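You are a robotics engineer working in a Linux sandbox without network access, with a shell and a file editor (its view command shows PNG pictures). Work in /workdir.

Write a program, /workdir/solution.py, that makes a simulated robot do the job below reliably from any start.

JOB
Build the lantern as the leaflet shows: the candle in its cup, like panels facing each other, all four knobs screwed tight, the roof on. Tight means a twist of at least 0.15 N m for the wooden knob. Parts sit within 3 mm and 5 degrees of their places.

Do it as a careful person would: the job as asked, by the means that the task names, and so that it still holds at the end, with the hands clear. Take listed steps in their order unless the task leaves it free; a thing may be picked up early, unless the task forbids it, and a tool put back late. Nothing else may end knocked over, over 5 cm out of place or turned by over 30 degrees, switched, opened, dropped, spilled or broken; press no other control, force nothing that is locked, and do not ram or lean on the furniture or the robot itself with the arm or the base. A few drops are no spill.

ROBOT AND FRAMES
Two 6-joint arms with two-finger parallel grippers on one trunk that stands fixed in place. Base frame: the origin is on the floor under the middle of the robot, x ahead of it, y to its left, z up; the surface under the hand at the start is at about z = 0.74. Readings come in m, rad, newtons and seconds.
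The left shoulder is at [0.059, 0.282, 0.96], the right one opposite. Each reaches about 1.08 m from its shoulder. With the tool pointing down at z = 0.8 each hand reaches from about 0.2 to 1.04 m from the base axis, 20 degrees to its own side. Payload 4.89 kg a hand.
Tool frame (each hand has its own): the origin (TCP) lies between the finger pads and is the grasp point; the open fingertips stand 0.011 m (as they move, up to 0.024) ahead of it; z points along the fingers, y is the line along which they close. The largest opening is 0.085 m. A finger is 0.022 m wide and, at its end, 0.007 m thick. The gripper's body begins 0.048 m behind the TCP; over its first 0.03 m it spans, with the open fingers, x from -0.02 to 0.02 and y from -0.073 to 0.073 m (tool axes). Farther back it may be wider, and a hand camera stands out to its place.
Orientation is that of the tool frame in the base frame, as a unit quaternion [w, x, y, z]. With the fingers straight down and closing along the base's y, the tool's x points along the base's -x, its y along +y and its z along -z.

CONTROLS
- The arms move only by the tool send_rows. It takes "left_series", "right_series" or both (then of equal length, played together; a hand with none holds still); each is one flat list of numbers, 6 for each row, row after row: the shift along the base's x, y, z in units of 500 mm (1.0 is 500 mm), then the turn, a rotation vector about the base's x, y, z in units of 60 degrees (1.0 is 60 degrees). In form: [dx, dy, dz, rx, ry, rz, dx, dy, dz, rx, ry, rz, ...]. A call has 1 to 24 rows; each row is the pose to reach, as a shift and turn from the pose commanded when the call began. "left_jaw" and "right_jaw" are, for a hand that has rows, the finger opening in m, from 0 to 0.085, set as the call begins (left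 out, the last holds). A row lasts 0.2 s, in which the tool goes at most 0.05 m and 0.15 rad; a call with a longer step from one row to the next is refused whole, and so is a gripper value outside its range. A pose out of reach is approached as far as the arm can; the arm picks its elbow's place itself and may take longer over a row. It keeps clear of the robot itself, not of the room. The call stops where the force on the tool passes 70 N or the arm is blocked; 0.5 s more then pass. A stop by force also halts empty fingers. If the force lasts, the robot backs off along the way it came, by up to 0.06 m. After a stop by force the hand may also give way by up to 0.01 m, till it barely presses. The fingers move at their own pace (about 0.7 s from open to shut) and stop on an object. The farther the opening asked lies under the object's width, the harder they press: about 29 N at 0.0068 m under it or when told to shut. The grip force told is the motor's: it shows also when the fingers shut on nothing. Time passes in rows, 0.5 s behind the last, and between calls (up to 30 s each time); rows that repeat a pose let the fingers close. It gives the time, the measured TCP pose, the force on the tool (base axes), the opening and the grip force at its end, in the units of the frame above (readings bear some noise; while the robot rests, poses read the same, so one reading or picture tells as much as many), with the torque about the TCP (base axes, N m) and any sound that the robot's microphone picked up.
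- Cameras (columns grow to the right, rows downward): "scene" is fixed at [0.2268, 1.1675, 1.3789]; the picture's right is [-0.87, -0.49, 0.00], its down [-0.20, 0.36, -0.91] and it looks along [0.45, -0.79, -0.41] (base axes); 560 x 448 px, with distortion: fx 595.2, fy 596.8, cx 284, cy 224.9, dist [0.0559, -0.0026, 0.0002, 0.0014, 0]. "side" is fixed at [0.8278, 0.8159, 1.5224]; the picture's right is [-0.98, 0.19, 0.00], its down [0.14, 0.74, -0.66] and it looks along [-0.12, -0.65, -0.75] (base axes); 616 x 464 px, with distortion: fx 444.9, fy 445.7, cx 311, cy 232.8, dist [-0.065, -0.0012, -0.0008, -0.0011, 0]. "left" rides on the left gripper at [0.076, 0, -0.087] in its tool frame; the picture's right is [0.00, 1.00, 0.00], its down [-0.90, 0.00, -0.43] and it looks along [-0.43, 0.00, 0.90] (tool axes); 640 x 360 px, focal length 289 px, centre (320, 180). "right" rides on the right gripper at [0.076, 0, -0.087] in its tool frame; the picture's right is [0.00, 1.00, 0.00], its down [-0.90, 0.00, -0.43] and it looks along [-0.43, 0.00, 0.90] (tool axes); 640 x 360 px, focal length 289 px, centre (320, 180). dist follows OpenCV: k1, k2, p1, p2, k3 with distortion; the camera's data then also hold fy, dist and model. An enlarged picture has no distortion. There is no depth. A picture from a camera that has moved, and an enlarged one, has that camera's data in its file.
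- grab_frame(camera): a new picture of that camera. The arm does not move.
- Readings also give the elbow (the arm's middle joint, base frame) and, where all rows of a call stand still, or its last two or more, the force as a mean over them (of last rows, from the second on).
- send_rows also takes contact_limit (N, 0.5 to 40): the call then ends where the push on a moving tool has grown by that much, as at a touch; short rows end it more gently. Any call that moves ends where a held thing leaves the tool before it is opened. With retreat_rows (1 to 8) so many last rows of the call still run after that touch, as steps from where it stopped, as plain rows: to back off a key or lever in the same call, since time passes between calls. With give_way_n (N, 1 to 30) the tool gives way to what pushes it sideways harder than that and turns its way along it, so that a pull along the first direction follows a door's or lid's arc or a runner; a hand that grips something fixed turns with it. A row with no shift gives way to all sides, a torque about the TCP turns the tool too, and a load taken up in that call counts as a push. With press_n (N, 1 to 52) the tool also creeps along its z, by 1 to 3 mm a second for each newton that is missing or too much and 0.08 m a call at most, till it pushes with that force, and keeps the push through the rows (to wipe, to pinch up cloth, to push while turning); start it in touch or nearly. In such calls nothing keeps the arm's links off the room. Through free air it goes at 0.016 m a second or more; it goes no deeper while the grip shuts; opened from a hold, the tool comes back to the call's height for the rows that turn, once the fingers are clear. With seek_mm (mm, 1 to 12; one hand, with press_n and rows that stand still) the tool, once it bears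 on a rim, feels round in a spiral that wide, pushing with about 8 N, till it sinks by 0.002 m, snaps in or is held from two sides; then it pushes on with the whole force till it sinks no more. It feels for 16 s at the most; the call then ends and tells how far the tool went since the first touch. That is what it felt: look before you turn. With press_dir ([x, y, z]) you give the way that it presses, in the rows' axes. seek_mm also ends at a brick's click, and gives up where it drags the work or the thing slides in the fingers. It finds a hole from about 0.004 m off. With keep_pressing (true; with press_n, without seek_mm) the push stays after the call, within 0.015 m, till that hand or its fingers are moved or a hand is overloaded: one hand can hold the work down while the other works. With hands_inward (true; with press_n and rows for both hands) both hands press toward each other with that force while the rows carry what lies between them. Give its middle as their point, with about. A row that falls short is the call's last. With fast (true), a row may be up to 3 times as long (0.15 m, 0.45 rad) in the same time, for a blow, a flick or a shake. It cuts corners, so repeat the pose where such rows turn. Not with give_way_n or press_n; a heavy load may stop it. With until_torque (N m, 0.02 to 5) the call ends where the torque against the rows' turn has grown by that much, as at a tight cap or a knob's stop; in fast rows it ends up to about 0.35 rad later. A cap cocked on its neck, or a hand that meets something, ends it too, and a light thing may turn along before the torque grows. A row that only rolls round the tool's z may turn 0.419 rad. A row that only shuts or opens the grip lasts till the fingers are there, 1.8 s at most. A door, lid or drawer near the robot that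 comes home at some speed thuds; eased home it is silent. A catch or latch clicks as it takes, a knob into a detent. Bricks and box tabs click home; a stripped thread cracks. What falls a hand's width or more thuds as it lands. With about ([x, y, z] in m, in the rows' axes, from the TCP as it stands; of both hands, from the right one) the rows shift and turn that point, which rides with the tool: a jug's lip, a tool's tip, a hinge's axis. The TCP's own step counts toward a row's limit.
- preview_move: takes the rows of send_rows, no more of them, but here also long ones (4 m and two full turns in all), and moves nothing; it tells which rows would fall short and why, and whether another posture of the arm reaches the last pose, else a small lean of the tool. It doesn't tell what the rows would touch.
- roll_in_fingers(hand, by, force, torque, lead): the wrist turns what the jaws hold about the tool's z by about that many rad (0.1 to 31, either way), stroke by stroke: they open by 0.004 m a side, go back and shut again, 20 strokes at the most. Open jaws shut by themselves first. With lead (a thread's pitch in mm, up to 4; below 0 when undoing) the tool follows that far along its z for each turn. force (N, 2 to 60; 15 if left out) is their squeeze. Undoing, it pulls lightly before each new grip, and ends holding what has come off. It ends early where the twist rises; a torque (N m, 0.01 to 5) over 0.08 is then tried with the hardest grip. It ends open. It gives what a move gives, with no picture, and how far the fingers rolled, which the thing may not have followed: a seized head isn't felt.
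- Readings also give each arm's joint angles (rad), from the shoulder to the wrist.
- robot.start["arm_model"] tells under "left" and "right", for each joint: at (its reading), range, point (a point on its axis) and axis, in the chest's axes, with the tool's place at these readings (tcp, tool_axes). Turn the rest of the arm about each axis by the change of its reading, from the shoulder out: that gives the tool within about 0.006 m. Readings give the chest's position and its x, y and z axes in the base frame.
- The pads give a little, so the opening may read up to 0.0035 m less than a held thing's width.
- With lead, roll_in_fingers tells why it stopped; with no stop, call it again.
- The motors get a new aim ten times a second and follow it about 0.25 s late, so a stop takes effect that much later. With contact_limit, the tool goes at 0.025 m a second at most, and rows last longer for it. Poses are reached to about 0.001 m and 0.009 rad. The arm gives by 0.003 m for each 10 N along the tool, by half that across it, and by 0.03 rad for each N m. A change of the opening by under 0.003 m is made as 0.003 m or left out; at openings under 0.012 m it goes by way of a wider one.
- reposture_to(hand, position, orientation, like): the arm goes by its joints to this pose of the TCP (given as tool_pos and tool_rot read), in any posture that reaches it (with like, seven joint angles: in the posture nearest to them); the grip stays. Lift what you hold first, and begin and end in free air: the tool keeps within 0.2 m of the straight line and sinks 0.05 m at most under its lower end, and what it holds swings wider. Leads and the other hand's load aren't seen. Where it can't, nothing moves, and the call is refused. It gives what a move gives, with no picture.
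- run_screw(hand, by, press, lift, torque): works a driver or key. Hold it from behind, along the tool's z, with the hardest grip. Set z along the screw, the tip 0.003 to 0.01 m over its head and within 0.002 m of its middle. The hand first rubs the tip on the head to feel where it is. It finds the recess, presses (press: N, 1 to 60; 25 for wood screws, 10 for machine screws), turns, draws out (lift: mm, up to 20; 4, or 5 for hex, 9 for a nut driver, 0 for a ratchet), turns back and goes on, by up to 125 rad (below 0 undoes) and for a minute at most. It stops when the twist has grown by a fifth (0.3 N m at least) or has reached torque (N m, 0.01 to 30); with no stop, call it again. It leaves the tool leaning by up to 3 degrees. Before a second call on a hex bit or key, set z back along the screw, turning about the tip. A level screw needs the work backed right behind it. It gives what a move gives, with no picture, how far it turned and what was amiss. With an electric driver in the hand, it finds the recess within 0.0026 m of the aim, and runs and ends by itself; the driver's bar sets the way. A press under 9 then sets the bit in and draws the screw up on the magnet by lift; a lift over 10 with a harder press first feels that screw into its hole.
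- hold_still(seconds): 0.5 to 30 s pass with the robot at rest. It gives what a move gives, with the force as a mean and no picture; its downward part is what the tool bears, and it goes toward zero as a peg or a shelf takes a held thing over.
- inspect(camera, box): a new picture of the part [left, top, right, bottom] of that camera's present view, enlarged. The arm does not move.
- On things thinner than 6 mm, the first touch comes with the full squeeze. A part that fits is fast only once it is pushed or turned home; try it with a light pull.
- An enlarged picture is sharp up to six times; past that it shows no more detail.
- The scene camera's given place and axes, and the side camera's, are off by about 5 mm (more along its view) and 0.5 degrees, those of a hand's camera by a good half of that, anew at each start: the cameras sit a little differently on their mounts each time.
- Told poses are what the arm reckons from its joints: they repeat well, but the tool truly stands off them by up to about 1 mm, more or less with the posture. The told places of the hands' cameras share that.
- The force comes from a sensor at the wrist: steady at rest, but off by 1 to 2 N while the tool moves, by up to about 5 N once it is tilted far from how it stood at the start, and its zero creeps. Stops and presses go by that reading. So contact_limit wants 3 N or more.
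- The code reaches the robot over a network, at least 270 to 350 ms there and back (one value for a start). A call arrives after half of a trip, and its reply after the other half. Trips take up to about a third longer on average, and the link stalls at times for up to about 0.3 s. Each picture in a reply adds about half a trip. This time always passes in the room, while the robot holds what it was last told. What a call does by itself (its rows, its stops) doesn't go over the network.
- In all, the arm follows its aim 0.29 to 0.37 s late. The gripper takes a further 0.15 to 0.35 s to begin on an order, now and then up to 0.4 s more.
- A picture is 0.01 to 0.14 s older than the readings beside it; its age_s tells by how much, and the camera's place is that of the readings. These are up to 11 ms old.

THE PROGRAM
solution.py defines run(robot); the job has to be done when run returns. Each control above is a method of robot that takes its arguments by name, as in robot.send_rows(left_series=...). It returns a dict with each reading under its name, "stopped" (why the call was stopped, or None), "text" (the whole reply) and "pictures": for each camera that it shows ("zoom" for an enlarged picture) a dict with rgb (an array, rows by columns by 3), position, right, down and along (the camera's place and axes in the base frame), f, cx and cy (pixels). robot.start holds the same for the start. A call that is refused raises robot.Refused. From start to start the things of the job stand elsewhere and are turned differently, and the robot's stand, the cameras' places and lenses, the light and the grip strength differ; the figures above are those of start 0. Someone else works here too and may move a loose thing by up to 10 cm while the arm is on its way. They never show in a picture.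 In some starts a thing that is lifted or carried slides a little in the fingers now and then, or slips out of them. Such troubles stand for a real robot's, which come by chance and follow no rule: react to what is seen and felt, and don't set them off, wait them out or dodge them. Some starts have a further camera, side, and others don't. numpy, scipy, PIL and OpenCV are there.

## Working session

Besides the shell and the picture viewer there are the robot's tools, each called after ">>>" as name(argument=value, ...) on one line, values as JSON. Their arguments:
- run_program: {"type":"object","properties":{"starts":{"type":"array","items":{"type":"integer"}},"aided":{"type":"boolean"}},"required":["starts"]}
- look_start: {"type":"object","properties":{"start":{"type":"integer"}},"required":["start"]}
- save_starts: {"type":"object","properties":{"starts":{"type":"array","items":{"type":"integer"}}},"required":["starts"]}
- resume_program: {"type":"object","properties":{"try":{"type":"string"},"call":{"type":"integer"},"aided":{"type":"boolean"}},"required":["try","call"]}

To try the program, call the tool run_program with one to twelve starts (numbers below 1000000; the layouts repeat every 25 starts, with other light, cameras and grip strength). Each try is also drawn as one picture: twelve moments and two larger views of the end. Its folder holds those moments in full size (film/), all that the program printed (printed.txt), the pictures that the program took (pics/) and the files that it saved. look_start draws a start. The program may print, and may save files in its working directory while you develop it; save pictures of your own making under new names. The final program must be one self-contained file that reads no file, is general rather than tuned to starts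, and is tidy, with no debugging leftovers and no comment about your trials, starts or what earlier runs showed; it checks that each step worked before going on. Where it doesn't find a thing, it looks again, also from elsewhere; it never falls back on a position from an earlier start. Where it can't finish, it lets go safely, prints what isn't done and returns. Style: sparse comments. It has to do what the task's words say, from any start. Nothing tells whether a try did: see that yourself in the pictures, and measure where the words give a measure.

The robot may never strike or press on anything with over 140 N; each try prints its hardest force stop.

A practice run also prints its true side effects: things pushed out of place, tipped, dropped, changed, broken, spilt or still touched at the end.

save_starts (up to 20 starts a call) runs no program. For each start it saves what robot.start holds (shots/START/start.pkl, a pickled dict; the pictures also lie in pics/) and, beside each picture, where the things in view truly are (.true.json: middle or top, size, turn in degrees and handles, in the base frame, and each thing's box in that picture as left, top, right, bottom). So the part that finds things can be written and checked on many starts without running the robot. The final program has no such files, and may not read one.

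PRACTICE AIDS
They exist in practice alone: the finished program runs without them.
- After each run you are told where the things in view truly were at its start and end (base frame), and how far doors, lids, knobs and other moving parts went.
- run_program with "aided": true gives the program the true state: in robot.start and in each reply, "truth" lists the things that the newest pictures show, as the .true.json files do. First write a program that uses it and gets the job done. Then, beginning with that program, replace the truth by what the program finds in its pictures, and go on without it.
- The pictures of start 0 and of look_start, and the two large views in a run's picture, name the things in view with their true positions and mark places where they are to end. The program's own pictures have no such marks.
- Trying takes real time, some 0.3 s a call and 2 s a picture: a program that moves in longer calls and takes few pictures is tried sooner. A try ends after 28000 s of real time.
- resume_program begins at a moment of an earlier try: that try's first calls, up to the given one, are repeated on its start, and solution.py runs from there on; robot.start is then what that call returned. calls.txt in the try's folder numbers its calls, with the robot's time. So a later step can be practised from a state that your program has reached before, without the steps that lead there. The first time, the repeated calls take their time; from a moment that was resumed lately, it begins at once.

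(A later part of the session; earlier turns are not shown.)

```bash
cd /workdir && cat src/a_geometry.py src/b_parts.py
```

```text
"""Builds the lantern kit: cup, candle, posts, panels, top frame, knobs and roof."""
import collections
import copy
import functools
import itertools

import cv2
import numpy as np
from scipy import ndimage
from scipy.spatial import ConvexHull
from scipy.spatial.transform import Rotation

MM = 0.001
DEG = np.pi / 180
TABLE = 0.74
HANDS = ("left", "right")
UP = np.array([0.0, 0.0, 1.0])


# ---------------------------------------------------------------- poses

def pose(position=(0, 0, 0), turn=(0, 0, 0)):
    T = np.eye(4)
    T[:3, :3] = Rotation.from_rotvec(turn).as_matrix()
    T[:3, 3] = position
    return T


def shift(x=0.0, y=0.0, z=0.0):
    T = np.eye(4)
    T[:3, 3] = x, y, z
    return T


def turn_about(axis, angle):
    i, j = (axis + 1) % 3, (axis + 2) % 3
    T = np.eye(4)
    T[i, i] = T[j, j] = np.cos(angle)
    T[j, i] = np.sin(angle)
    T[i, j] = -T[j, i]
    return T


def rot_x(angle):
    return turn_about(0, angle)


def rot_y(angle):
    return turn_about(1, angle)


def rot_z(angle):
    return turn_about(2, angle)


def inv(T):
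    out = np.eye(4)
    out[:3, :3] = T[:3, :3].T
    out[:3, 3] = -T[:3, :3].T @ T[:3, 3]
    return out


def apply(T, points):
    return np.asarray(points) @ T[:3, :3].T + T[:3, 3]


def offset(A, B):
    """Shift and turn that take A to B, in the axes both are given in."""
    return np.r_[B[:3, 3] - A[:3, 3], Rotation.from_matrix(B[:3, :3] @ A[:3, :3].T).as_rotvec()]


def moved(T, twist):
    out = pose(turn=twist[3:]) @ T
    out[:3, 3] = T[:3, 3] + twist[:3]
    return out


def raised(T, height):
    return shift(z=height) @ T


def heading(T):
    return np.arctan2(T[1, 0], T[0, 0])


def lean(T):
    return np.arccos(np.clip(T[2, 2], -1, 1))


def wrap(angle, period=2 * np.pi):
    return (angle + period / 2) % period - period / 2


def norm(v):
    return np.linalg.norm(v, axis=-1)


# ---------------------------------------------------------------- shapes

def ring(radius, z, sides=32, at=(0, 0)):
    a = (np.arange(sides) + 0.5) * 2 * np.pi / sides
    return np.c_[at[0] + radius * np.cos(a), at[1] + radius * np.sin(a), np.full(sides, z)]


def square(side, z, at=(0, 0)):
    return ring(side / np.sqrt(2), z, 4, at)


def box(xs, ys, zs):
    return np.array(list(itertools.product(xs, ys, zs)), float)


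def loop(points):
    return list(zip(points, np.roll(points, -1, axis=0)))


def facets(*rings):
    """The edges of a faceted body through these rings."""
    return sum((loop(r) for r in rings), []) + [e for a, b in zip(rings, rings[1:]) for e in zip(a, b)]


def quarters(points):
    return [apply(rot_z(k * np.pi / 2), points) for k in range(4)]


class Solid:
    """A convex body, as its bounding planes."""

    def __init__(self, vertices):
        self.vertices = vertices
        planes = ConvexHull(vertices).equations
        self.planes = planes[np.unique(planes.round(6), axis=0, return_index=True)[1]]
        self.middle = vertices.mean(0)
        self.radius = norm(vertices - self.middle).max()

    def distance(self, points):
        return (points @ self.planes[:, :3].T + self.planes[:, 3]).max(-1)

    def hides(self, eye, points, margin):
        rays = points - eye
        to_middle = self.middle - eye
        near = np.flatnonzero(norm(np.cross(rays, to_middle)) < (self.radius + abs(margin)) * norm(rays))
        hidden = np.zeros(len(points), bool)
        if len(near):
            height = self.planes[:, :3] @ eye + self.planes[:, 3] - margin
            rate = rays[near] @ self.planes[:, :3].T
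            rate[np.abs(rate) < 1e-12] = 1e-12
            t = -height / rate
            hidden[near] = np.where(rate < 0, t, 0).max(1).clip(0) < np.where(rate > 0, t, 1).min(1).clip(None, 1)
        return hidden


class Shape:
    """A rigid part, given in mm: convex solids, crisp edges, and upright cones whose outline shows."""

    def __init__(self, solids, edges=(), cones=(), spacing=3.0, period=90):
        self.solids = [Solid(np.asarray(v, float) * MM) for v in solids]
        self.cones = np.array(cones, float).reshape(-1, 6) * MM
        self.spacing = spacing * MM
        self.period = period * DEG
        self.vertices = np.vstack([s.vertices for s in self.solids])
        self.planes = np.vstack([s.planes for s in self.solids])
        self.first_vertices = np.cumsum([0] + [len(s.vertices) for s in self.solids[:-1]])
        self.first_planes = np.cumsum([0] + [len(s.planes) for s in self.solids[:-1]])
        self.middle = (self.vertices.min(0) + self.vertices.max(0)) / 2
        self.radius = norm(self.vertices - self.middle).max()
        self.height = self.vertices[:, 2].max()
        self.points, self.tangents = self.sample([(np.multiply(a, MM), np.multiply(b, MM)) for a, b in edges])

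    def sample(self, edges):
        points, tangents = [np.zeros((0, 3))], [np.zeros((0, 3))]
        for a, b in edges:
            n = max(1, int(norm(b - a) / self.spacing + 0.37))
            points.append(a + np.outer((np.arange(n) + 0.5) / n, b - a))
            tangents.append(np.tile((b - a) / norm(b - a), (n, 1)))
        return np.vstack(points), np.vstack(tangents)

    def hides(self, eye, points, margin):
        hidden = np.zeros(len(points), bool)
        for solid in self.solids:
            hidden |= solid.hides(eye, points, margin)
        return hidden

    def distance(self, points):
        return np.min([s.distance(points) for s in self.solids], axis=0)

    def separations(self, other, T):
        """How far each solid of the other shape, at pose T, stays beyond a face of each of these."""
        heights = self.planes[:, :3] @ apply(T, other.vertices).T + self.planes[:, 3:]
        return np.maximum.reduceat(np.minimum.reduceat(heights, other.first_vertices, 1), self.first_planes, 0)

    def outline(self, eye):
        """Points and tangents of the edges that are seen from eye (in the shape's frame)."""
        lines = []
        for x, y, r0, z0, r1, z1 in self.cones:
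            dx, dy = eye[0] - x, eye[1] - y
            cosine = (r0 + (r1 - r0) * (eye[2] - z0) / (z1 - z0)) / max(np.hypot(dx, dy), 1e-9)
            if abs(cosine) < 1:
                for a in np.arctan2(dy, dx) + np.array([-1, 1]) * np.arccos(cosine):
                    lines.append([np.array([x + r * np.cos(a), y + r * np.sin(a), z]) for r, z in ((r0, z0), (r1, z1))])
        points, tangents = self.sample(lines)
        points, tangents = np.vstack([self.points, points]), np.vstack([self.tangents, tangents])
        rays = points - eye
        seen = ~self.hides(eye, points, -0.1 * MM) & (norm(np.cross(rays, tangents)) > 0.15 * norm(rays))
        return points[seen], tangents[seen]


def joined(bodies):
    """One shape of several upright ones, each given with its pose."""
    whole = Shape([apply(T, solid.vertices) / MM for shape, T in bodies for solid in shape.solids])
    whole.points = np.vstack([apply(T, shape.points) for shape, T in bodies])
    whole.tangents = np.vstack([shape.tangents @ T[:3, :3].T for shape, T in bodies])
    whole.cones = np.vstack([shape.cones + [T[0, 3], T[1, 3], 0, T[2, 3], 0, T[2, 3]] for shape, T in bodies])
    return whole


def gap(a, A, b, B):
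    """A lower bound on the distance between two shapes."""
    T = inv(A) @ B
    rough = norm(apply(T, b.middle) - a.middle) - a.radius - b.radius
    return rough if rough > 0.03 else np.maximum(a.separations(b, T), b.separations(a, inv(T)).T).min()


def lowest(shape, T):
    return (shape.vertices @ T[2, :3]).min() + T[2, 3]


def highest(shape, T):
    return (shape.vertices @ T[2, :3]).max() + T[2, 3]


def line(A, B, step=0.035, turn=0.11):
    """Poses on the straight way from A (left out) to B."""
    twist = offset(A, B)
    count = int(max(norm(twist[:3]) / step, norm(twist[3:]) / turn)) + 1
    return [moved(A, twist * (k + 1) / count) for k in range(count)]


# ---------------------------------------------------------------- the gripper and the kit

def fingertip(opening):
    """How far the fingertips stand ahead of the tool's origin."""
    return np.sqrt(0.0572 ** 2 - (opening / 2 - 0.005) ** 2) - 0.0327


def finger_solids(opening_mm):
    y, tip = opening_mm / 2, fingertip(opening_mm * MM) / MM
    knuckle = 62 + 8 * (opening_mm / 85) ** 0.5
    finger = [box((-11, 11), (y, y + 7), (tip - 37.5, tip)),
              box((-8, 8), (y + 7, y + 13.5), (tip - 40, tip - 6)),
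              np.vstack([box((-14, 14), (y + 3, y + 14), (tip - 39,)), box((-18, 18), (y + 2, y + 34), (tip - 48,)),
                         box((-20, 20), (6, knuckle), (-62 - y / 2, -78 - y / 3))])]
    return finger + [v * [1, -1, 1] for v in finger]


@functools.cache
def fingers(opening_mm):
    return Shape(finger_solids(opening_mm))


@functools.cache
def gripper(opening_mm):
    """Fingers, palm, wrist and camera in the tool frame."""
    palm = np.vstack([box((-20, 20), (-20, 20), (-48,)), box((-20, 20), (-42, 42), (-75, -100))])
    wrist = np.vstack([ring(39, -99, 12), ring(41, -300, 12)])
    camera = np.vstack([box((64, 99), (-13, 13), (-82, -115)), box((36,), (-6, 6), (-115, -128))])
    return Shape(finger_solids(opening_mm) + [palm, wrist, camera, box((-56, -30), (-15, 15), (-82, -121))])


def make_pads():
    """The edges of the wide open finger pads that the hand's own camera sees."""
    a = np.linspace(0, np.pi / 2, 4)
    corner = np.c_[6.4 + 4.55 * np.cos(a), 0 * a, 5.45 + 4.55 * np.sin(a)]
    rim = np.vstack([(10.95, 0, -27.5), corner, corner[::-1] * [-1, 1, 1], (-10.95, 0, -14)])
    edges = []
    for side in (1, -1):
        face, inner, outer = (rim + [0, side * y, 0] for y in (42.92, 44.64, 49.72))
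        edges += loop(face)[4:9] + [inner[:2], outer[:2], (inner[0], outer[0]), (inner[2], outer[2])]
    return Shape([box((-20, 20), (-20, 20), (-200, -160))], edges, spacing=1.2)


PADS = make_pads()

RODS = square(108.2, 0)[:, :2]
BOARD, ROD_TOP, POST_LENGTH, PANEL_HEIGHT, FRAME_HEIGHT = 26.0, 150.0, 110.0, 105.0, 12.0


def make_base():
    solids = [box((-80, 80), (-80, 80), (0, 2)), box((-78.2, 78.2), (-78.2, 78.2), (2, BOARD))]
    edges = facets(square(156.4, 2), square(156.4, BOARD)) + loop(square(159.4, 0)) + loop(ring(26.8, BOARD))
    cones = []
    for at in RODS:
        solids.append(np.vstack([ring(2.6, BOARD, 12, at), ring(2.6, ROD_TOP, 12, at)]))
        edges += loop(square(25.2, BOARD, at)) + loop(ring(2.3, ROD_TOP, 12, at)) + loop(ring(2.95, 143, 12, at))
        cones += [(*at, 2.6, BOARD, 2.6, 143), (*at, 2.95, 143, 2.95, 149)]
    return Shape(solids, edges, cones, spacing=4)


def make_cup():
    edges = loop(ring(26, 0)) + loop(ring(26, 18)) + loop(ring(23.2, 18))
    return Shape([np.vstack([ring(26, 0), ring(26, 18)])], edges, [(0, 0, 26, 0, 26, 18)], period=0)


def make_candle():
    solids = [np.vstack([ring(21, 0), ring(21, 58), ring(20, 59.2)]), np.vstack([ring(3, 59, 8), ring(1, 76, 8)])]
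    return Shape(solids, loop(ring(21, 0)) + loop(ring(20, 59.2)), [(0, 0, 21, 0, 21, 58), (0, 0, 3.5, 66, 0.8, 76)],
                 period=0)


def make_post():
    section = np.vstack(quarters([(12, -3.6, 0), (7, -3.6, 0), (7, 3.6, 0), (12, 3.6, 0), (12, 12, 0)]))
    solids = [box((-7, 7), (-7, 7), (0, POST_LENGTH))] + quarters(box((3.6, 12), (3.6, 12), (0, POST_LENGTH)))
    bores = loop(ring(3.67, 0, 16)) + loop(ring(3.67, POST_LENGTH, 16))
    return Shape(solids, facets(section, section + [0, 0, POST_LENGTH]) + bores, spacing=2.5)


def make_panel():
    half = np.array([(44.2, 0, 0), (46.5, 0, 2.3), (46.5, 0, PANEL_HEIGHT - 2.3), (44.2, 0, PANEL_HEIGHT)])
    faces = [np.vstack([half, half[::-1] * [-1, 1, 1]]) + [0, y, 0] for y in (-3, 3)]
    return Shape([np.vstack(faces)], facets(*faces), spacing=4, period=180)


def make_frame():
    edges = facets(square(150, 0), square(150, FRAME_HEIGHT)) + facets(square(66, 0), square(66, FRAME_HEIGHT))
    edges += sum((loop(ring(3.65, FRAME_HEIGHT, 12, at)) for at in RODS), [])
    return Shape(quarters(box((33, 75), (-75, 75), (0, FRAME_HEIGHT))), edges, spacing=4)


def make_knob():
    rings = [ring(r, z, 8) for r, z in ((9.2, 0), (13.55, 4.4), (13.55, 19), (7, 26))]
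    return Shape([np.vstack(rings)], facets(*rings), spacing=2, period=45)


def make_roof():
    rings = [square(76, 8), square(76, 10), square(18, 40)]
    solids = [np.vstack(rings), np.vstack([ring(11, 44, 16), ring(11, 62, 16)]), box((-32, 32), (-32, 32), (0, 8))]
    return Shape(solids, facets(*rings), [(0, 0, 11, 46, 11, 59)])


def make_rack():
    rings = [box((-84.5,), (-56, 56), (z,)).tolist() + box((84.5,), (56, -56), (z,)).tolist() for z in (0, 24)]
    rings = np.array(rings)
    return Shape([np.vstack(rings), box((-107, 107), (-12, 12), (0, 6))], facets(*rings), spacing=4, period=180)


def make_leaflet():
    sheet = np.array([(-74, -210, 0), (-74, 210, 0), (74, 210, 257), (74, -210, 257)])
    return Shape([np.vstack([sheet, sheet[2:] * [1, 1, 0]])], loop(sheet), spacing=8, period=360)


class Kind:
    """A sort of thing. Its colour is given against the table's; its sites are poses whose y the jaws close along."""

    def __init__(self, name, shape, colour, count=1, width=0.0, sites=(), bites=(), tipped=()):
        self.name, self.shape, self.colour, self.count, self.width = name, shape, np.array(colour), count, width * MM
        self.turns = np.array([rot_z(a) for a in np.arange(0, 6.28, shape.period or 15 * DEG)])
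        self.rests = [(np.eye(4), shape.period)] + [(self.resting(T), 2 * np.pi) for T in tipped]
        grasps, costs = [], []
        for turn, (rank, site), flip, tilt, (shallow, bite) in itertools.product(
                self.turns, enumerate(sites), (0, np.pi), np.arange(48) * 7.5 * DEG, enumerate(bites)):
            grasps.append(turn @ site @ rot_y(tilt) @ rot_z(flip) @ shift(z=bite * MM - fingertip(self.width)))
            costs.append(0.1 * rank + 0.3 * shallow)
        single = np.unique(np.round(grasps, 4) + 0.0, axis=0, return_index=True)[1]
        self.grasps, self.costs = np.array(grasps)[single], np.array(costs)[single]

    def resting(self, T):
        x, y, _ = apply(T, self.shape.middle)
        return shift(-x, -y, -lowest(self.shape, T)) @ T


def site(x=0.0, y=0.0, z=0.0):
    return shift(x * MM, y * MM, z * MM)


LEAFLET = Kind("leaflet", make_leaflet(), (0.0, -0.13, -0.02))
RACK = Kind("rack", make_rack(), (-0.48, 0.2, 0.03))
BASE = Kind("base", make_base(), (-0.79, 0.17, -0.04), 1, 5.3,
            [site(*RODS[0], 128) @ rot_z(turn * DEG) for turn in (45, 75, 15, 135, 105, -15)], [18])
CUP = Kind("cup", make_cup(), (-0.35, -0.2, -0.03), 1, 52, [site(z=10)], [4.5, 2, -0.5])
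CANDLE = Kind("candle", make_candle(), (0.04, 0.03, 0.01), 1, 42, [site(z=42)], [13, 6])
POST = Kind("post", make_post(), (-0.19, -0.07, -0.02), 4, 24, [site(z=94)], [14, 7])
ARCHED, CROSSED = (Kind(name, make_panel(), colour, 2, 6, [site(x, 0, 96) for x in (0, 18, -18)], [12, 6])
                   for name, colour in (("arched panel", (-1.1, -0.1, -0.03)), ("crossed panel", (-0.68, -0.03, 0.12))))
FRAME = Kind("top frame", make_frame(), (-0.65, 0.2, -0.04), 1, 42, [site(x, 54, 6) for x in (0, 10, -10)],
             [4.4, 3, 1.5, 0, -1.5])
KNOB = Kind("knob", make_knob(), (-0.06, 0.2, 0.03), 4, 25, [site(z=12)], [8.5, 5, 2])
ROOF = Kind("roof", make_roof(), (-0.2, -0.17, -0.03), 1, 22,
            [site(z=54) @ rot_z(turn * DEG) for turn in (0, 15, -15, 30, -30, 45)], [11, 7, 4])
SLOTS = [site(x, 0, 6) @ rot_z(np.pi / 2) for x in (-63, -21, 21, 63)]
```

```bash
cd /workdir && cat src/c_vision.py src/d_search.py
```

```text
# ---------------------------------------------------------------- pictures and model fitting

CAMERA_PITCH = 25.48 * DEG
MOUNT = shift(0.0763, 0, -0.0872) @ rot_y(-CAMERA_PITCH) @ rot_z(np.pi / 2)
MOUNT_SPREAD = np.array([3 * MM] * 3 + [0.3 * DEG] * 3)
RESTING = np.array([0.02, 0.02, 0.001, 0.002, 0.002, 0.3])


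class View:
    """A hand camera's picture, with the tool's pose and the camera's true place on the tool."""

    def __init__(self, picture, mount, opening):
        told = np.eye(4)
        told[:3, :3] = Rotation.from_matrix(np.c_[picture["right"], picture["down"], picture["along"]]).as_matrix()
        told[:3, 3] = picture["position"]
        self.tool = told @ inv(MOUNT)
        self.mount = mount
        self.fingers = fingers(round(max(opening, 0) / MM))
        self.f = picture["f"]
        self.centre = np.array([picture["cx"], picture["cy"]]) - 0.5
        self.rgb = np.asarray(picture["rgb"])
        self.size = np.array(self.rgb.shape[1::-1])
        self.image = cv2.GaussianBlur(self.rgb.astype(np.float32), (0, 0), 0.8)
        self.edges, self.noise = self.find_edges()
        self.fields = {}

    @property
    def camera(self):
        return self.tool @ self.mount

    def in_tool(self):
        """The same picture, with the tool's frame for the world."""
        view = copy.copy(self)
        view.tool = np.eye(4)
        return view

    def project(self, points):
        q = apply(inv(self.camera), points)
        return q[..., :2] / np.maximum(q[..., 2:], 1e-4) * self.f + self.centre

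    def scale(self, point):
        """Pixels to the metre at this point."""
        return self.f / max(apply(inv(self.camera), point)[2], 0.02)

    def shows(self, pixels, border=3):
        return (pixels > border).all(-1) & (pixels < self.size - 1 - border).all(-1)

    def read(self, image, pixels):
        grid = pixels.reshape(len(pixels), -1, 2).astype(np.float32)
        out = np.vstack([cv2.remap(image, grid[k:k + 30000], None, cv2.INTER_LINEAR, borderMode=cv2.BORDER_REPLICATE)
                         for k in range(0, len(grid), 30000)])
        return out.reshape(pixels.shape[:-1] + image.shape[2:])

    def find_edges(self):
        """Thin edges as unit vectors of twice their normal's angle, and the noise in the gradient."""
        gx, gy = (cv2.Sobel(self.image, cv2.CV_32F, *d, scale=1 / 8) for d in ((1, 0), (0, 1)))
        double = np.dstack([(gx * gx - gy * gy).sum(2), 2 * (gx * gy).sum(2)])
        power = norm(double) + 1e-6
        noise = max(1.0, 3 * float(np.sqrt(np.quantile(power[::4, ::4], 0.3))))
        angle = np.arctan2(double[..., 1], double[..., 0]) / 2
        x, y = np.meshgrid(*(np.arange(n, dtype=np.float32) for n in self.size))
        ridge = np.ones(power.shape, bool)
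        for s in (-1, 1):
            ridge &= power >= cv2.remap(power, x + s * np.cos(angle), y + s * np.sin(angle), cv2.INTER_LINEAR)
        return double * (ridge / (power + 4 * noise ** 2))[..., None], noise

    def free_of_gripper(self):
        free = np.ones(self.rgb.shape[:2], np.uint8)
        for solid in self.fingers.solids:
            corners = self.project(apply(self.tool, solid.vertices)).clip(-2e4, 2e4)
            cv2.fillConvexPoly(free, cv2.convexHull(corners.astype(np.int32)), 0)
        return cv2.erode(free, np.ones((2 * int(self.f / 100) + 1,) * 2, np.uint8))

    def colours(self):
        return np.log(cv2.GaussianBlur(self.image, (0, 0), 0.8) + 12)

    def bare(self):
        """The pixels that show empty table top, and the table's colour."""
        slope = np.sqrt(sum(cv2.Sobel(self.colours, cv2.CV_32F, *d, scale=1 / 8) ** 2 for d in ((1, 0), (0, 1))).mean(2))
        smooth = (slope < max(0.012, 4 * np.quantile(slope[::4, ::4], 0.1))) * self.free_of_gripper
        count, labels, stats, _ = cv2.connectedComponentsWithStats(cv2.erode(smooth, np.ones((3, 3))), connectivity=4)
        pixels = self.project(grid(0.5, 0.01) * [0.4, 1, 1] + [0.85, 0, TABLE])
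        x, y = pixels[self.shows(pixels)].astype(int).T
        votes = np.bincount(labels[y, x], minlength=count) * (np.arange(count) > 0)
        table = np.median(self.colours[labels == votes.argmax()], axis=0)
        bare = np.zeros(count, np.uint8)
        for label in np.flatnonzero((stats[:, 4] > 1500) & (votes > 0)):
            bare[label] = np.std(np.median(self.colours[labels == label], axis=0) - table) < 0.02
        return bare[labels], table

    def lookup(self, mask, points):
        pixels = self.project(points)
        x, y = np.moveaxis(np.round(pixels).clip(0, self.size - 1).astype(int), -1, 0)
        return self.shows(pixels) & (mask[y, x] > 0)

    def field(self, blur, masked):
        """Edges spread over some pixels; the third channel tells where the picture counts."""
        blur = 2 ** (np.round(2 * np.log2(max(blur, 0.8))) / 2)
        if (blur, masked) not in self.fields:
            free = self.free_of_gripper.astype(np.float32) if masked else np.ones(self.rgb.shape[:2], np.float32)
            free[[0, -1]] = free[:, [0, -1]] = 0
            spread = cv2.GaussianBlur(self.edges * free[..., None], (0, 0), blur) * float(2.5 * blur)
            self.fields[blur, masked] = np.dstack([spread * (free / np.maximum(norm(spread), 1))[..., None], free])
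        return self.fields[blur, masked]

    def normals(self, points, tangents):
        along = self.project(points + 1e-4 * tangents) - self.project(points)
        return along[:, ::-1] * [1, -1] / np.maximum(norm(along), 1e-9)[:, None]

    def nearest_edges(self, pixels, normals, reach):
        """Distance along each normal to the best edge, and how clear that edge is (0 to 1)."""
        steps = np.arange(-2 * np.ceil(reach) - 3, 2 * np.ceil(reach) + 4) / 2
        tangents = normals[:, ::-1] * [1, -1]
        grid = (pixels[:, None, None] + steps[:, None, None] * normals[:, None, None]
                + np.arange(-2, 3)[:, None] * tangents[:, None, None])
        profile = self.read(self.image, grid).mean(2)
        slope = norm(profile[:, 2:] - profile[:, :-2])
        before, here, after = slope[:, :-2], slope[:, 1:-1], slope[:, 2:]
        steps = steps[2:-2]
        merit = (here >= after) * (here > before) * here / (here + 6 * self.noise) * np.exp(-(steps / reach) ** 2)
        best = np.arange(len(pixels)), merit.argmax(1)
        before, here, after = before[best], here[best], after[best]
        distance = steps[best[1]] + 0.25 * ((before - after) / np.minimum(before - 2 * here + after, -1e-6)).clip(-1, 1)
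        return distance, (merit[best] > 0) * here ** 2 / (here ** 2 + (1.5 * self.noise) ** 2)


def visible_outline(view, shape, T, others):
    eye = view.camera[:3, 3]
    points, tangents = shape.outline(apply(inv(T), eye))
    world = apply(T, points)
    seen = view.shows(view.project(world)) if len(points) else np.zeros(0, bool)
    for other, P in others + ([] if shape is PADS else [(view.fingers, view.tool)]):
        if seen.any():
            back = inv(P)
            seen[seen] = ~other.hides(apply(back, eye), apply(back, world[seen]), 0.7 * MM)
    return points[seen], tangents[seen]


def edge_support(view, points, tangents, shifts, blur, masked):
    """Summed edge response, and the number of points that count, for each shift of an outline."""
    field = view.field(blur, masked)
    nx, ny = view.normals(points + shifts.mean(0), tangents).T
    back = inv(view.camera)
    a, b = apply(back, points).astype(np.float32), (shifts @ back[:3, :3].T).astype(np.float32)
    zoom = np.float32(view.f) / np.maximum(a[:, 2] + b[:, 2:], np.float32(0.01))
    u, v = ((a[:, k] + b[:, k:k + 1]) * zoom + np.float32(view.centre[k]) for k in (0, 1))
    found = cv2.remap(field, u, v, cv2.INTER_LINEAR)
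    return found[..., 0] @ (nx * nx - ny * ny) + found[..., 1] @ (2 * nx * ny), found[..., 2].sum(1)


def best_guess(views, shape, guesses, shifts, step, others, masked=True):
    """Of all the guessed poses, each under all the shifts, the one that most edges agree with, and its merit."""
    best, most = guesses[0], -np.inf
    for T in guesses:
        support, count = np.zeros(len(shifts)), np.zeros(len(shifts))
        for view in views:
            points, tangents = visible_outline(view, shape, T, others)
            if len(points) > 4:
                thin = slice(None, None, 1 + len(points) // 300)
                s, n = edge_support(view, apply(T, points[thin]), tangents[thin] @ T[:3, :3].T, shifts,
                                    0.6 * step * view.scale(apply(T, shape.middle)), masked)
                support += s
                count += n
        merit = support / np.maximum(count, max(0.7 * count.max(), 0.2 * min(len(shape.points), 300) * len(views)))
        if merit.max() > most:
            best, most = shift(*shifts[merit.argmax()]) @ T, merit.max()
    return best, most


def grid(reach, step, a=(1, 0, 0), b=(0, 1, 0)):
    ticks = np.arange(-round(reach / step), round(reach / step) + 1) * step
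    return (ticks[:, None, None] * np.asarray(a) + ticks[:, None] * np.asarray(b)).reshape(-1, 3)


class Matches:
    """Edge points of a shape, each with the line in the picture that it was found on."""

    def __init__(self, view, shape, T, others, reach):
        self.view = view
        self.points, tangents = visible_outline(view, shape, T, others)
        if not len(self.points):
            return
        world = apply(T, self.points)
        pixels = view.project(world)
        self.normals = view.normals(world, tangents @ T[:3, :3].T)
        reach = max(2.0, reach * view.scale(world.mean(0)))
        distance, self.clear = view.nearest_edges(pixels, self.normals, reach)
        self.lines = (pixels * self.normals).sum(1) + distance
        self.width = reach / 2

    def equations(self, T):
        """Residuals (pixels), their weights, and their change with the point's place."""
        camera = self.view.camera
        world = apply(T, self.points)
        q = apply(inv(camera), world)
        residual = self.lines - (self.view.project(world) * self.normals).sum(1)
        slope = np.c_[self.normals, -(self.normals * q[:, :2]).sum(1) / q[:, 2]] * self.view.f / q[:, 2:]
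        return residual, self.clear / (1 + (residual / self.width) ** 2) ** 2, slope @ camera[:3, :3].T, world


class Fit:
    """A shape's pose, fitted to the edges in some views; quality is the share of its edges found."""

    def __init__(self, views, shape, T, spread=RESTING, others=(), reach=1.5 * MM, prior=None, axes=None):
        prior = T if prior is None else prior
        axes = np.kron(np.eye(2), np.eye(3) if axes is None else axes)
        stiffness = axes @ np.diag(spread ** -2.0) @ axes.T
        self.pose, self.quality, self.count = T, 0.0, 0
        for share in (1, 0.7, 0.45, 0.3, 0.2):
            self.matches = [m for m in (Matches(v, shape, self.pose, list(others), share * reach) for v in views)
                            if len(m.points)]
            if not self.matches:
                return
            for _ in range(3):
                A, b = stiffness.copy(), stiffness @ offset(self.pose, prior)
                for match in self.matches:
                    residual, weight, slope, world = match.equations(self.pose)
                    J = np.c_[slope, np.cross(world - self.pose[:3, 3], slope)]
                    A += J.T @ (J * weight[:, None]) / 2
                    b += J.T @ (weight * residual) / 2
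                self.pose = moved(self.pose, np.linalg.solve(A, b))
        for match in self.matches:
            match.trust = match.equations(self.pose)[1]
        weights = np.concatenate([m.trust for m in self.matches])
        self.quality, self.count = weights.mean(), len(weights)


def locate(views, shape, T, reach, swing, others=(), spread=RESTING):
    """Fits a shape that lies within reach (m) and swing (rad) of pose T, at that height."""
    others = list(others)
    step = max(reach / 14, 0.6 * MM, 0.8 / max(v.scale(T[:3, 3]) for v in views))
    while True:
        width = max(norm(shape.vertices[:, :2]).max(), shape.radius * np.sin(lean(T)))
        turns = round(swing * width / step / 1.5)
        guesses = [moved(T, [0, 0, 0, 0, 0, a]) for a in np.arange(-turns, turns + 1) * swing / max(turns, 1)]
        T = best_guess(views, shape, guesses, grid(reach, step), step, others)[0]
        if step <= 1.5 * MM:
            return Fit(views, shape, T, spread, others, 1.5 * step + 0.5 * MM)
        reach, swing, step = 2 * step, min(swing, 3 * step / width), max(step / 3, 1.2 * MM)


def calibrate(mount, groups):
    """Corrects a camera's mount (in place) from groups of fits; each group saw one thing at rest."""
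    poses = [fits[0].pose for fits, _, _ in groups]
    size = 6 + 6 * len(groups)
    for width in (30, 10, 4, 2, 1.5, 1.5):
        A, b = np.zeros((size, size)), np.zeros(size)
        A[:6, :6] = np.diag(MOUNT_SPREAD ** -2.0)
        b[:6] = A[:6, :6] @ offset(mount, MOUNT)
        for k, (fits, prior, spread) in enumerate(groups):
            own = np.arange(6 + 6 * k, 12 + 6 * k)
            A[own, own] = spread ** -2.0
            b[own] = spread ** -2.0 * offset(poses[k], prior)
            both = np.r_[0:6, own]
            for fit in fits:
                for match in fit.matches:
                    residual, _, slope, world = match.equations(poses[k])
                    weight = match.trust / (1 + (residual / width) ** 2) * 30 / max(match.trust.sum(), 30)
                    tool, eye = match.view.tool[:3, :3], match.view.camera[:3, 3]
                    J = np.c_[-slope @ tool, -np.cross(world - eye, slope) @ tool,
                              slope, np.cross(world - poses[k][:3, 3], slope)]
                    A[np.ix_(both, both)] += J.T @ (J * weight[:, None])
                    b[both] += J.T @ (weight * residual)
        change = np.linalg.solve(A, b)
        mount[:] = moved(mount, change[:6])
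        poses = [moved(T, change[6 + 6 * k:12 + 6 * k]) for k, T in enumerate(poses)]
    return poses


def fit_pads(views):
    """Finds the open pads in the hand's own pictures, as a group for calibrate."""
    views = [v.in_tool() for v in views]
    spread = np.array([3 * MM] * 3 + [0.3 * DEG] * 3)
    guesses = [best_guess(views, PADS, [shift(z=z)], grid(13 * MM, 0.6 * MM), 0.6 * MM, [], masked=False)[0]
               for z in np.arange(-12, 13, 1.5) * MM]
    best = max((Fit(views, PADS, T, spread, reach=0.8 * MM) for T in guesses), key=lambda fit: fit.quality)
    return [Fit(views, PADS, best.pose, spread, reach=0.6 * MM)], np.eye(4), np.array([0.1 * MM] * 3 + [0.002] * 3)


# ---------------------------------------------------------------- finding things

CELL = 3 * MM
CELLS = np.dstack(np.meshgrid(np.arange(0.45, 1.35, CELL), np.arange(-0.9, 0.9, CELL), [TABLE], indexing="ij"))
TINT_AXES = np.array([[1, 1, 1], [3, 0, -3], [-1.5, 3, -1.5]]) / 3
TINT_SPREAD = np.array([0.35, 0.07, 0.04])


def likeness(view, kind, colours):
    return np.exp(-0.5 * norm(((colours - view.bare[1]) @ TINT_AXES.T - kind.colour) / TINT_SPREAD) ** 2)


def colour_match(views, kind, T, others):
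    """How well the colour inside a shape's outline suits its kind (0 to 1)."""
    shares = []
    for view in views:
        points = visible_outline(view, kind.shape, T, others)[0]
        if len(points) > 10:
            pixels = view.project(apply(T, kind.shape.middle + 0.8 * (points - kind.shape.middle)))
            shares.append(likeness(view, kind, np.median(view.read(view.colours, pixels), axis=0)))
    return np.median(shares) if shares else 0.0


def footprint(shape, T):
    """The bounding lines of a shape's shadow on the table."""
    return ConvexHull(apply(T, shape.vertices)[:, :2]).equations


def outside(lines, points):
    return (points[..., :2] @ lines[:, :2].T + lines[:, 2]).max(-1)


def clear_views(views, point, others, most=5):
    """The nearest views in which nothing hides this point."""
    point = np.array([point])
    views = [v for v in views if v.lookup(v.free_of_gripper, point)[0] and not any(
        shape.hides(apply(inv(T), v.camera[:3, 3]), apply(inv(T), point), 0)[0] for shape, T in others)]
    return sorted(views, key=lambda v: -v.scale(point[0]))[:most]


class Survey:
    """Views of the whole table, and where in them it is bare."""

    def __init__(self, views):
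        self.views = views
        bare = sum(v.lookup(v.bare[0], CELLS).astype(int) for v in views)
        rows, columns = (np.flatnonzero((bare >= 2).sum(axis) > 0.15 / CELL) for axis in (1, 0))
        self.corners = CELLS[rows[0], columns[0], :2] - 4 * MM, CELLS[rows[-1], columns[-1], :2] + 4 * MM
        self.room = ndimage.distance_transform_edt(bare == 0) * CELL
        self.room[((CELLS[..., :2] < self.corners[0]) | (CELLS[..., :2] > self.corners[1])).any(-1)] = 0

    def spots(self, kind, rest, stride, others):
        """The cells where a thing may lie: not bare, not taken by another, and of its colour."""
        inner = -footprint(kind.shape, rest)[:, 2].max()
        spots = CELLS[::stride, ::stride][self.room[::stride, ::stride] > 0.8 * inner]
        for other in others:
            spots = spots[outside(footprint(*other), spots) > 0.5 * inner]
        if len(spots) and stride == 1:
            middles = spots + apply(rest, kind.shape.middle)
            suits = [likeness(v, kind, v.read(v.colours, v.project(middles))) * v.lookup(v.free_of_gripper, middles)
                     for v in self.views]
            spots = spots[np.sort(suits, axis=0)[-2] > 0.3]
        return spots

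    def search(self, kind, rests, others, tries):
        """The best fits of a kind in any of these resting poses; each has a score from edges and colour."""
        shape, guesses = kind.shape, []
        for rest, period in rests:
            width = norm(apply(rest, shape.vertices)[:, :2]).max()
            stride = 1 + (width > 0.08) + (width > 0.2)
            spots = self.spots(kind, rest, stride, others)
            tiles = np.floor(spots[:, :2] / (0.04 * stride)) @ [1000, 1]
            turns = np.linspace(0, period, 1 + int(period * width / (1.6 * stride * CELL)), endpoint=False)
            for tile in np.unique(tiles):
                middle = spots[tiles == tile].mean(0)
                near = clear_views(self.views, middle + apply(rest, shape.middle), others)
                if len(near) > 1:
                    poses = [shift(*middle) @ rot_z(turn) @ rest for turn in turns]
                    T, merit = best_guess(near, shape, poses, spots[tiles == tile] - middle, stride * CELL, others)
                    guesses.append((merit * np.sqrt(colour_match(near, kind, T, others)), T, near,
                                    1.5 * stride * CELL / width * (period > 0)))
        fits = []
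        for _, T, near, swing in sorted(guesses, key=lambda guess: -guess[0]):
            if len(fits) < tries and not any(fit.score > 0.4 and gap(shape, T, shape, fit.pose) < -3 * MM for fit in fits):
                if kind is LEAFLET:
                    near, along = self.views, np.outer(np.arange(-0.2, 0.2, 0.004), T[:3, 1])
                    T = best_guess(near, shape, [locate(near, shape, T, 6 * MM, swing).pose], along, 0.006, [])[0]
                fits.append(locate(near, shape, T, 4 * MM, swing, others))
                fits[-1].score = (fits[-1].quality * min(1, fits[-1].count / (0.6 * len(shape.points)))
                                  * np.sqrt(colour_match(near, kind, fits[-1].pose, others)))
        return sorted(fits, key=lambda fit: -fit.score)
```

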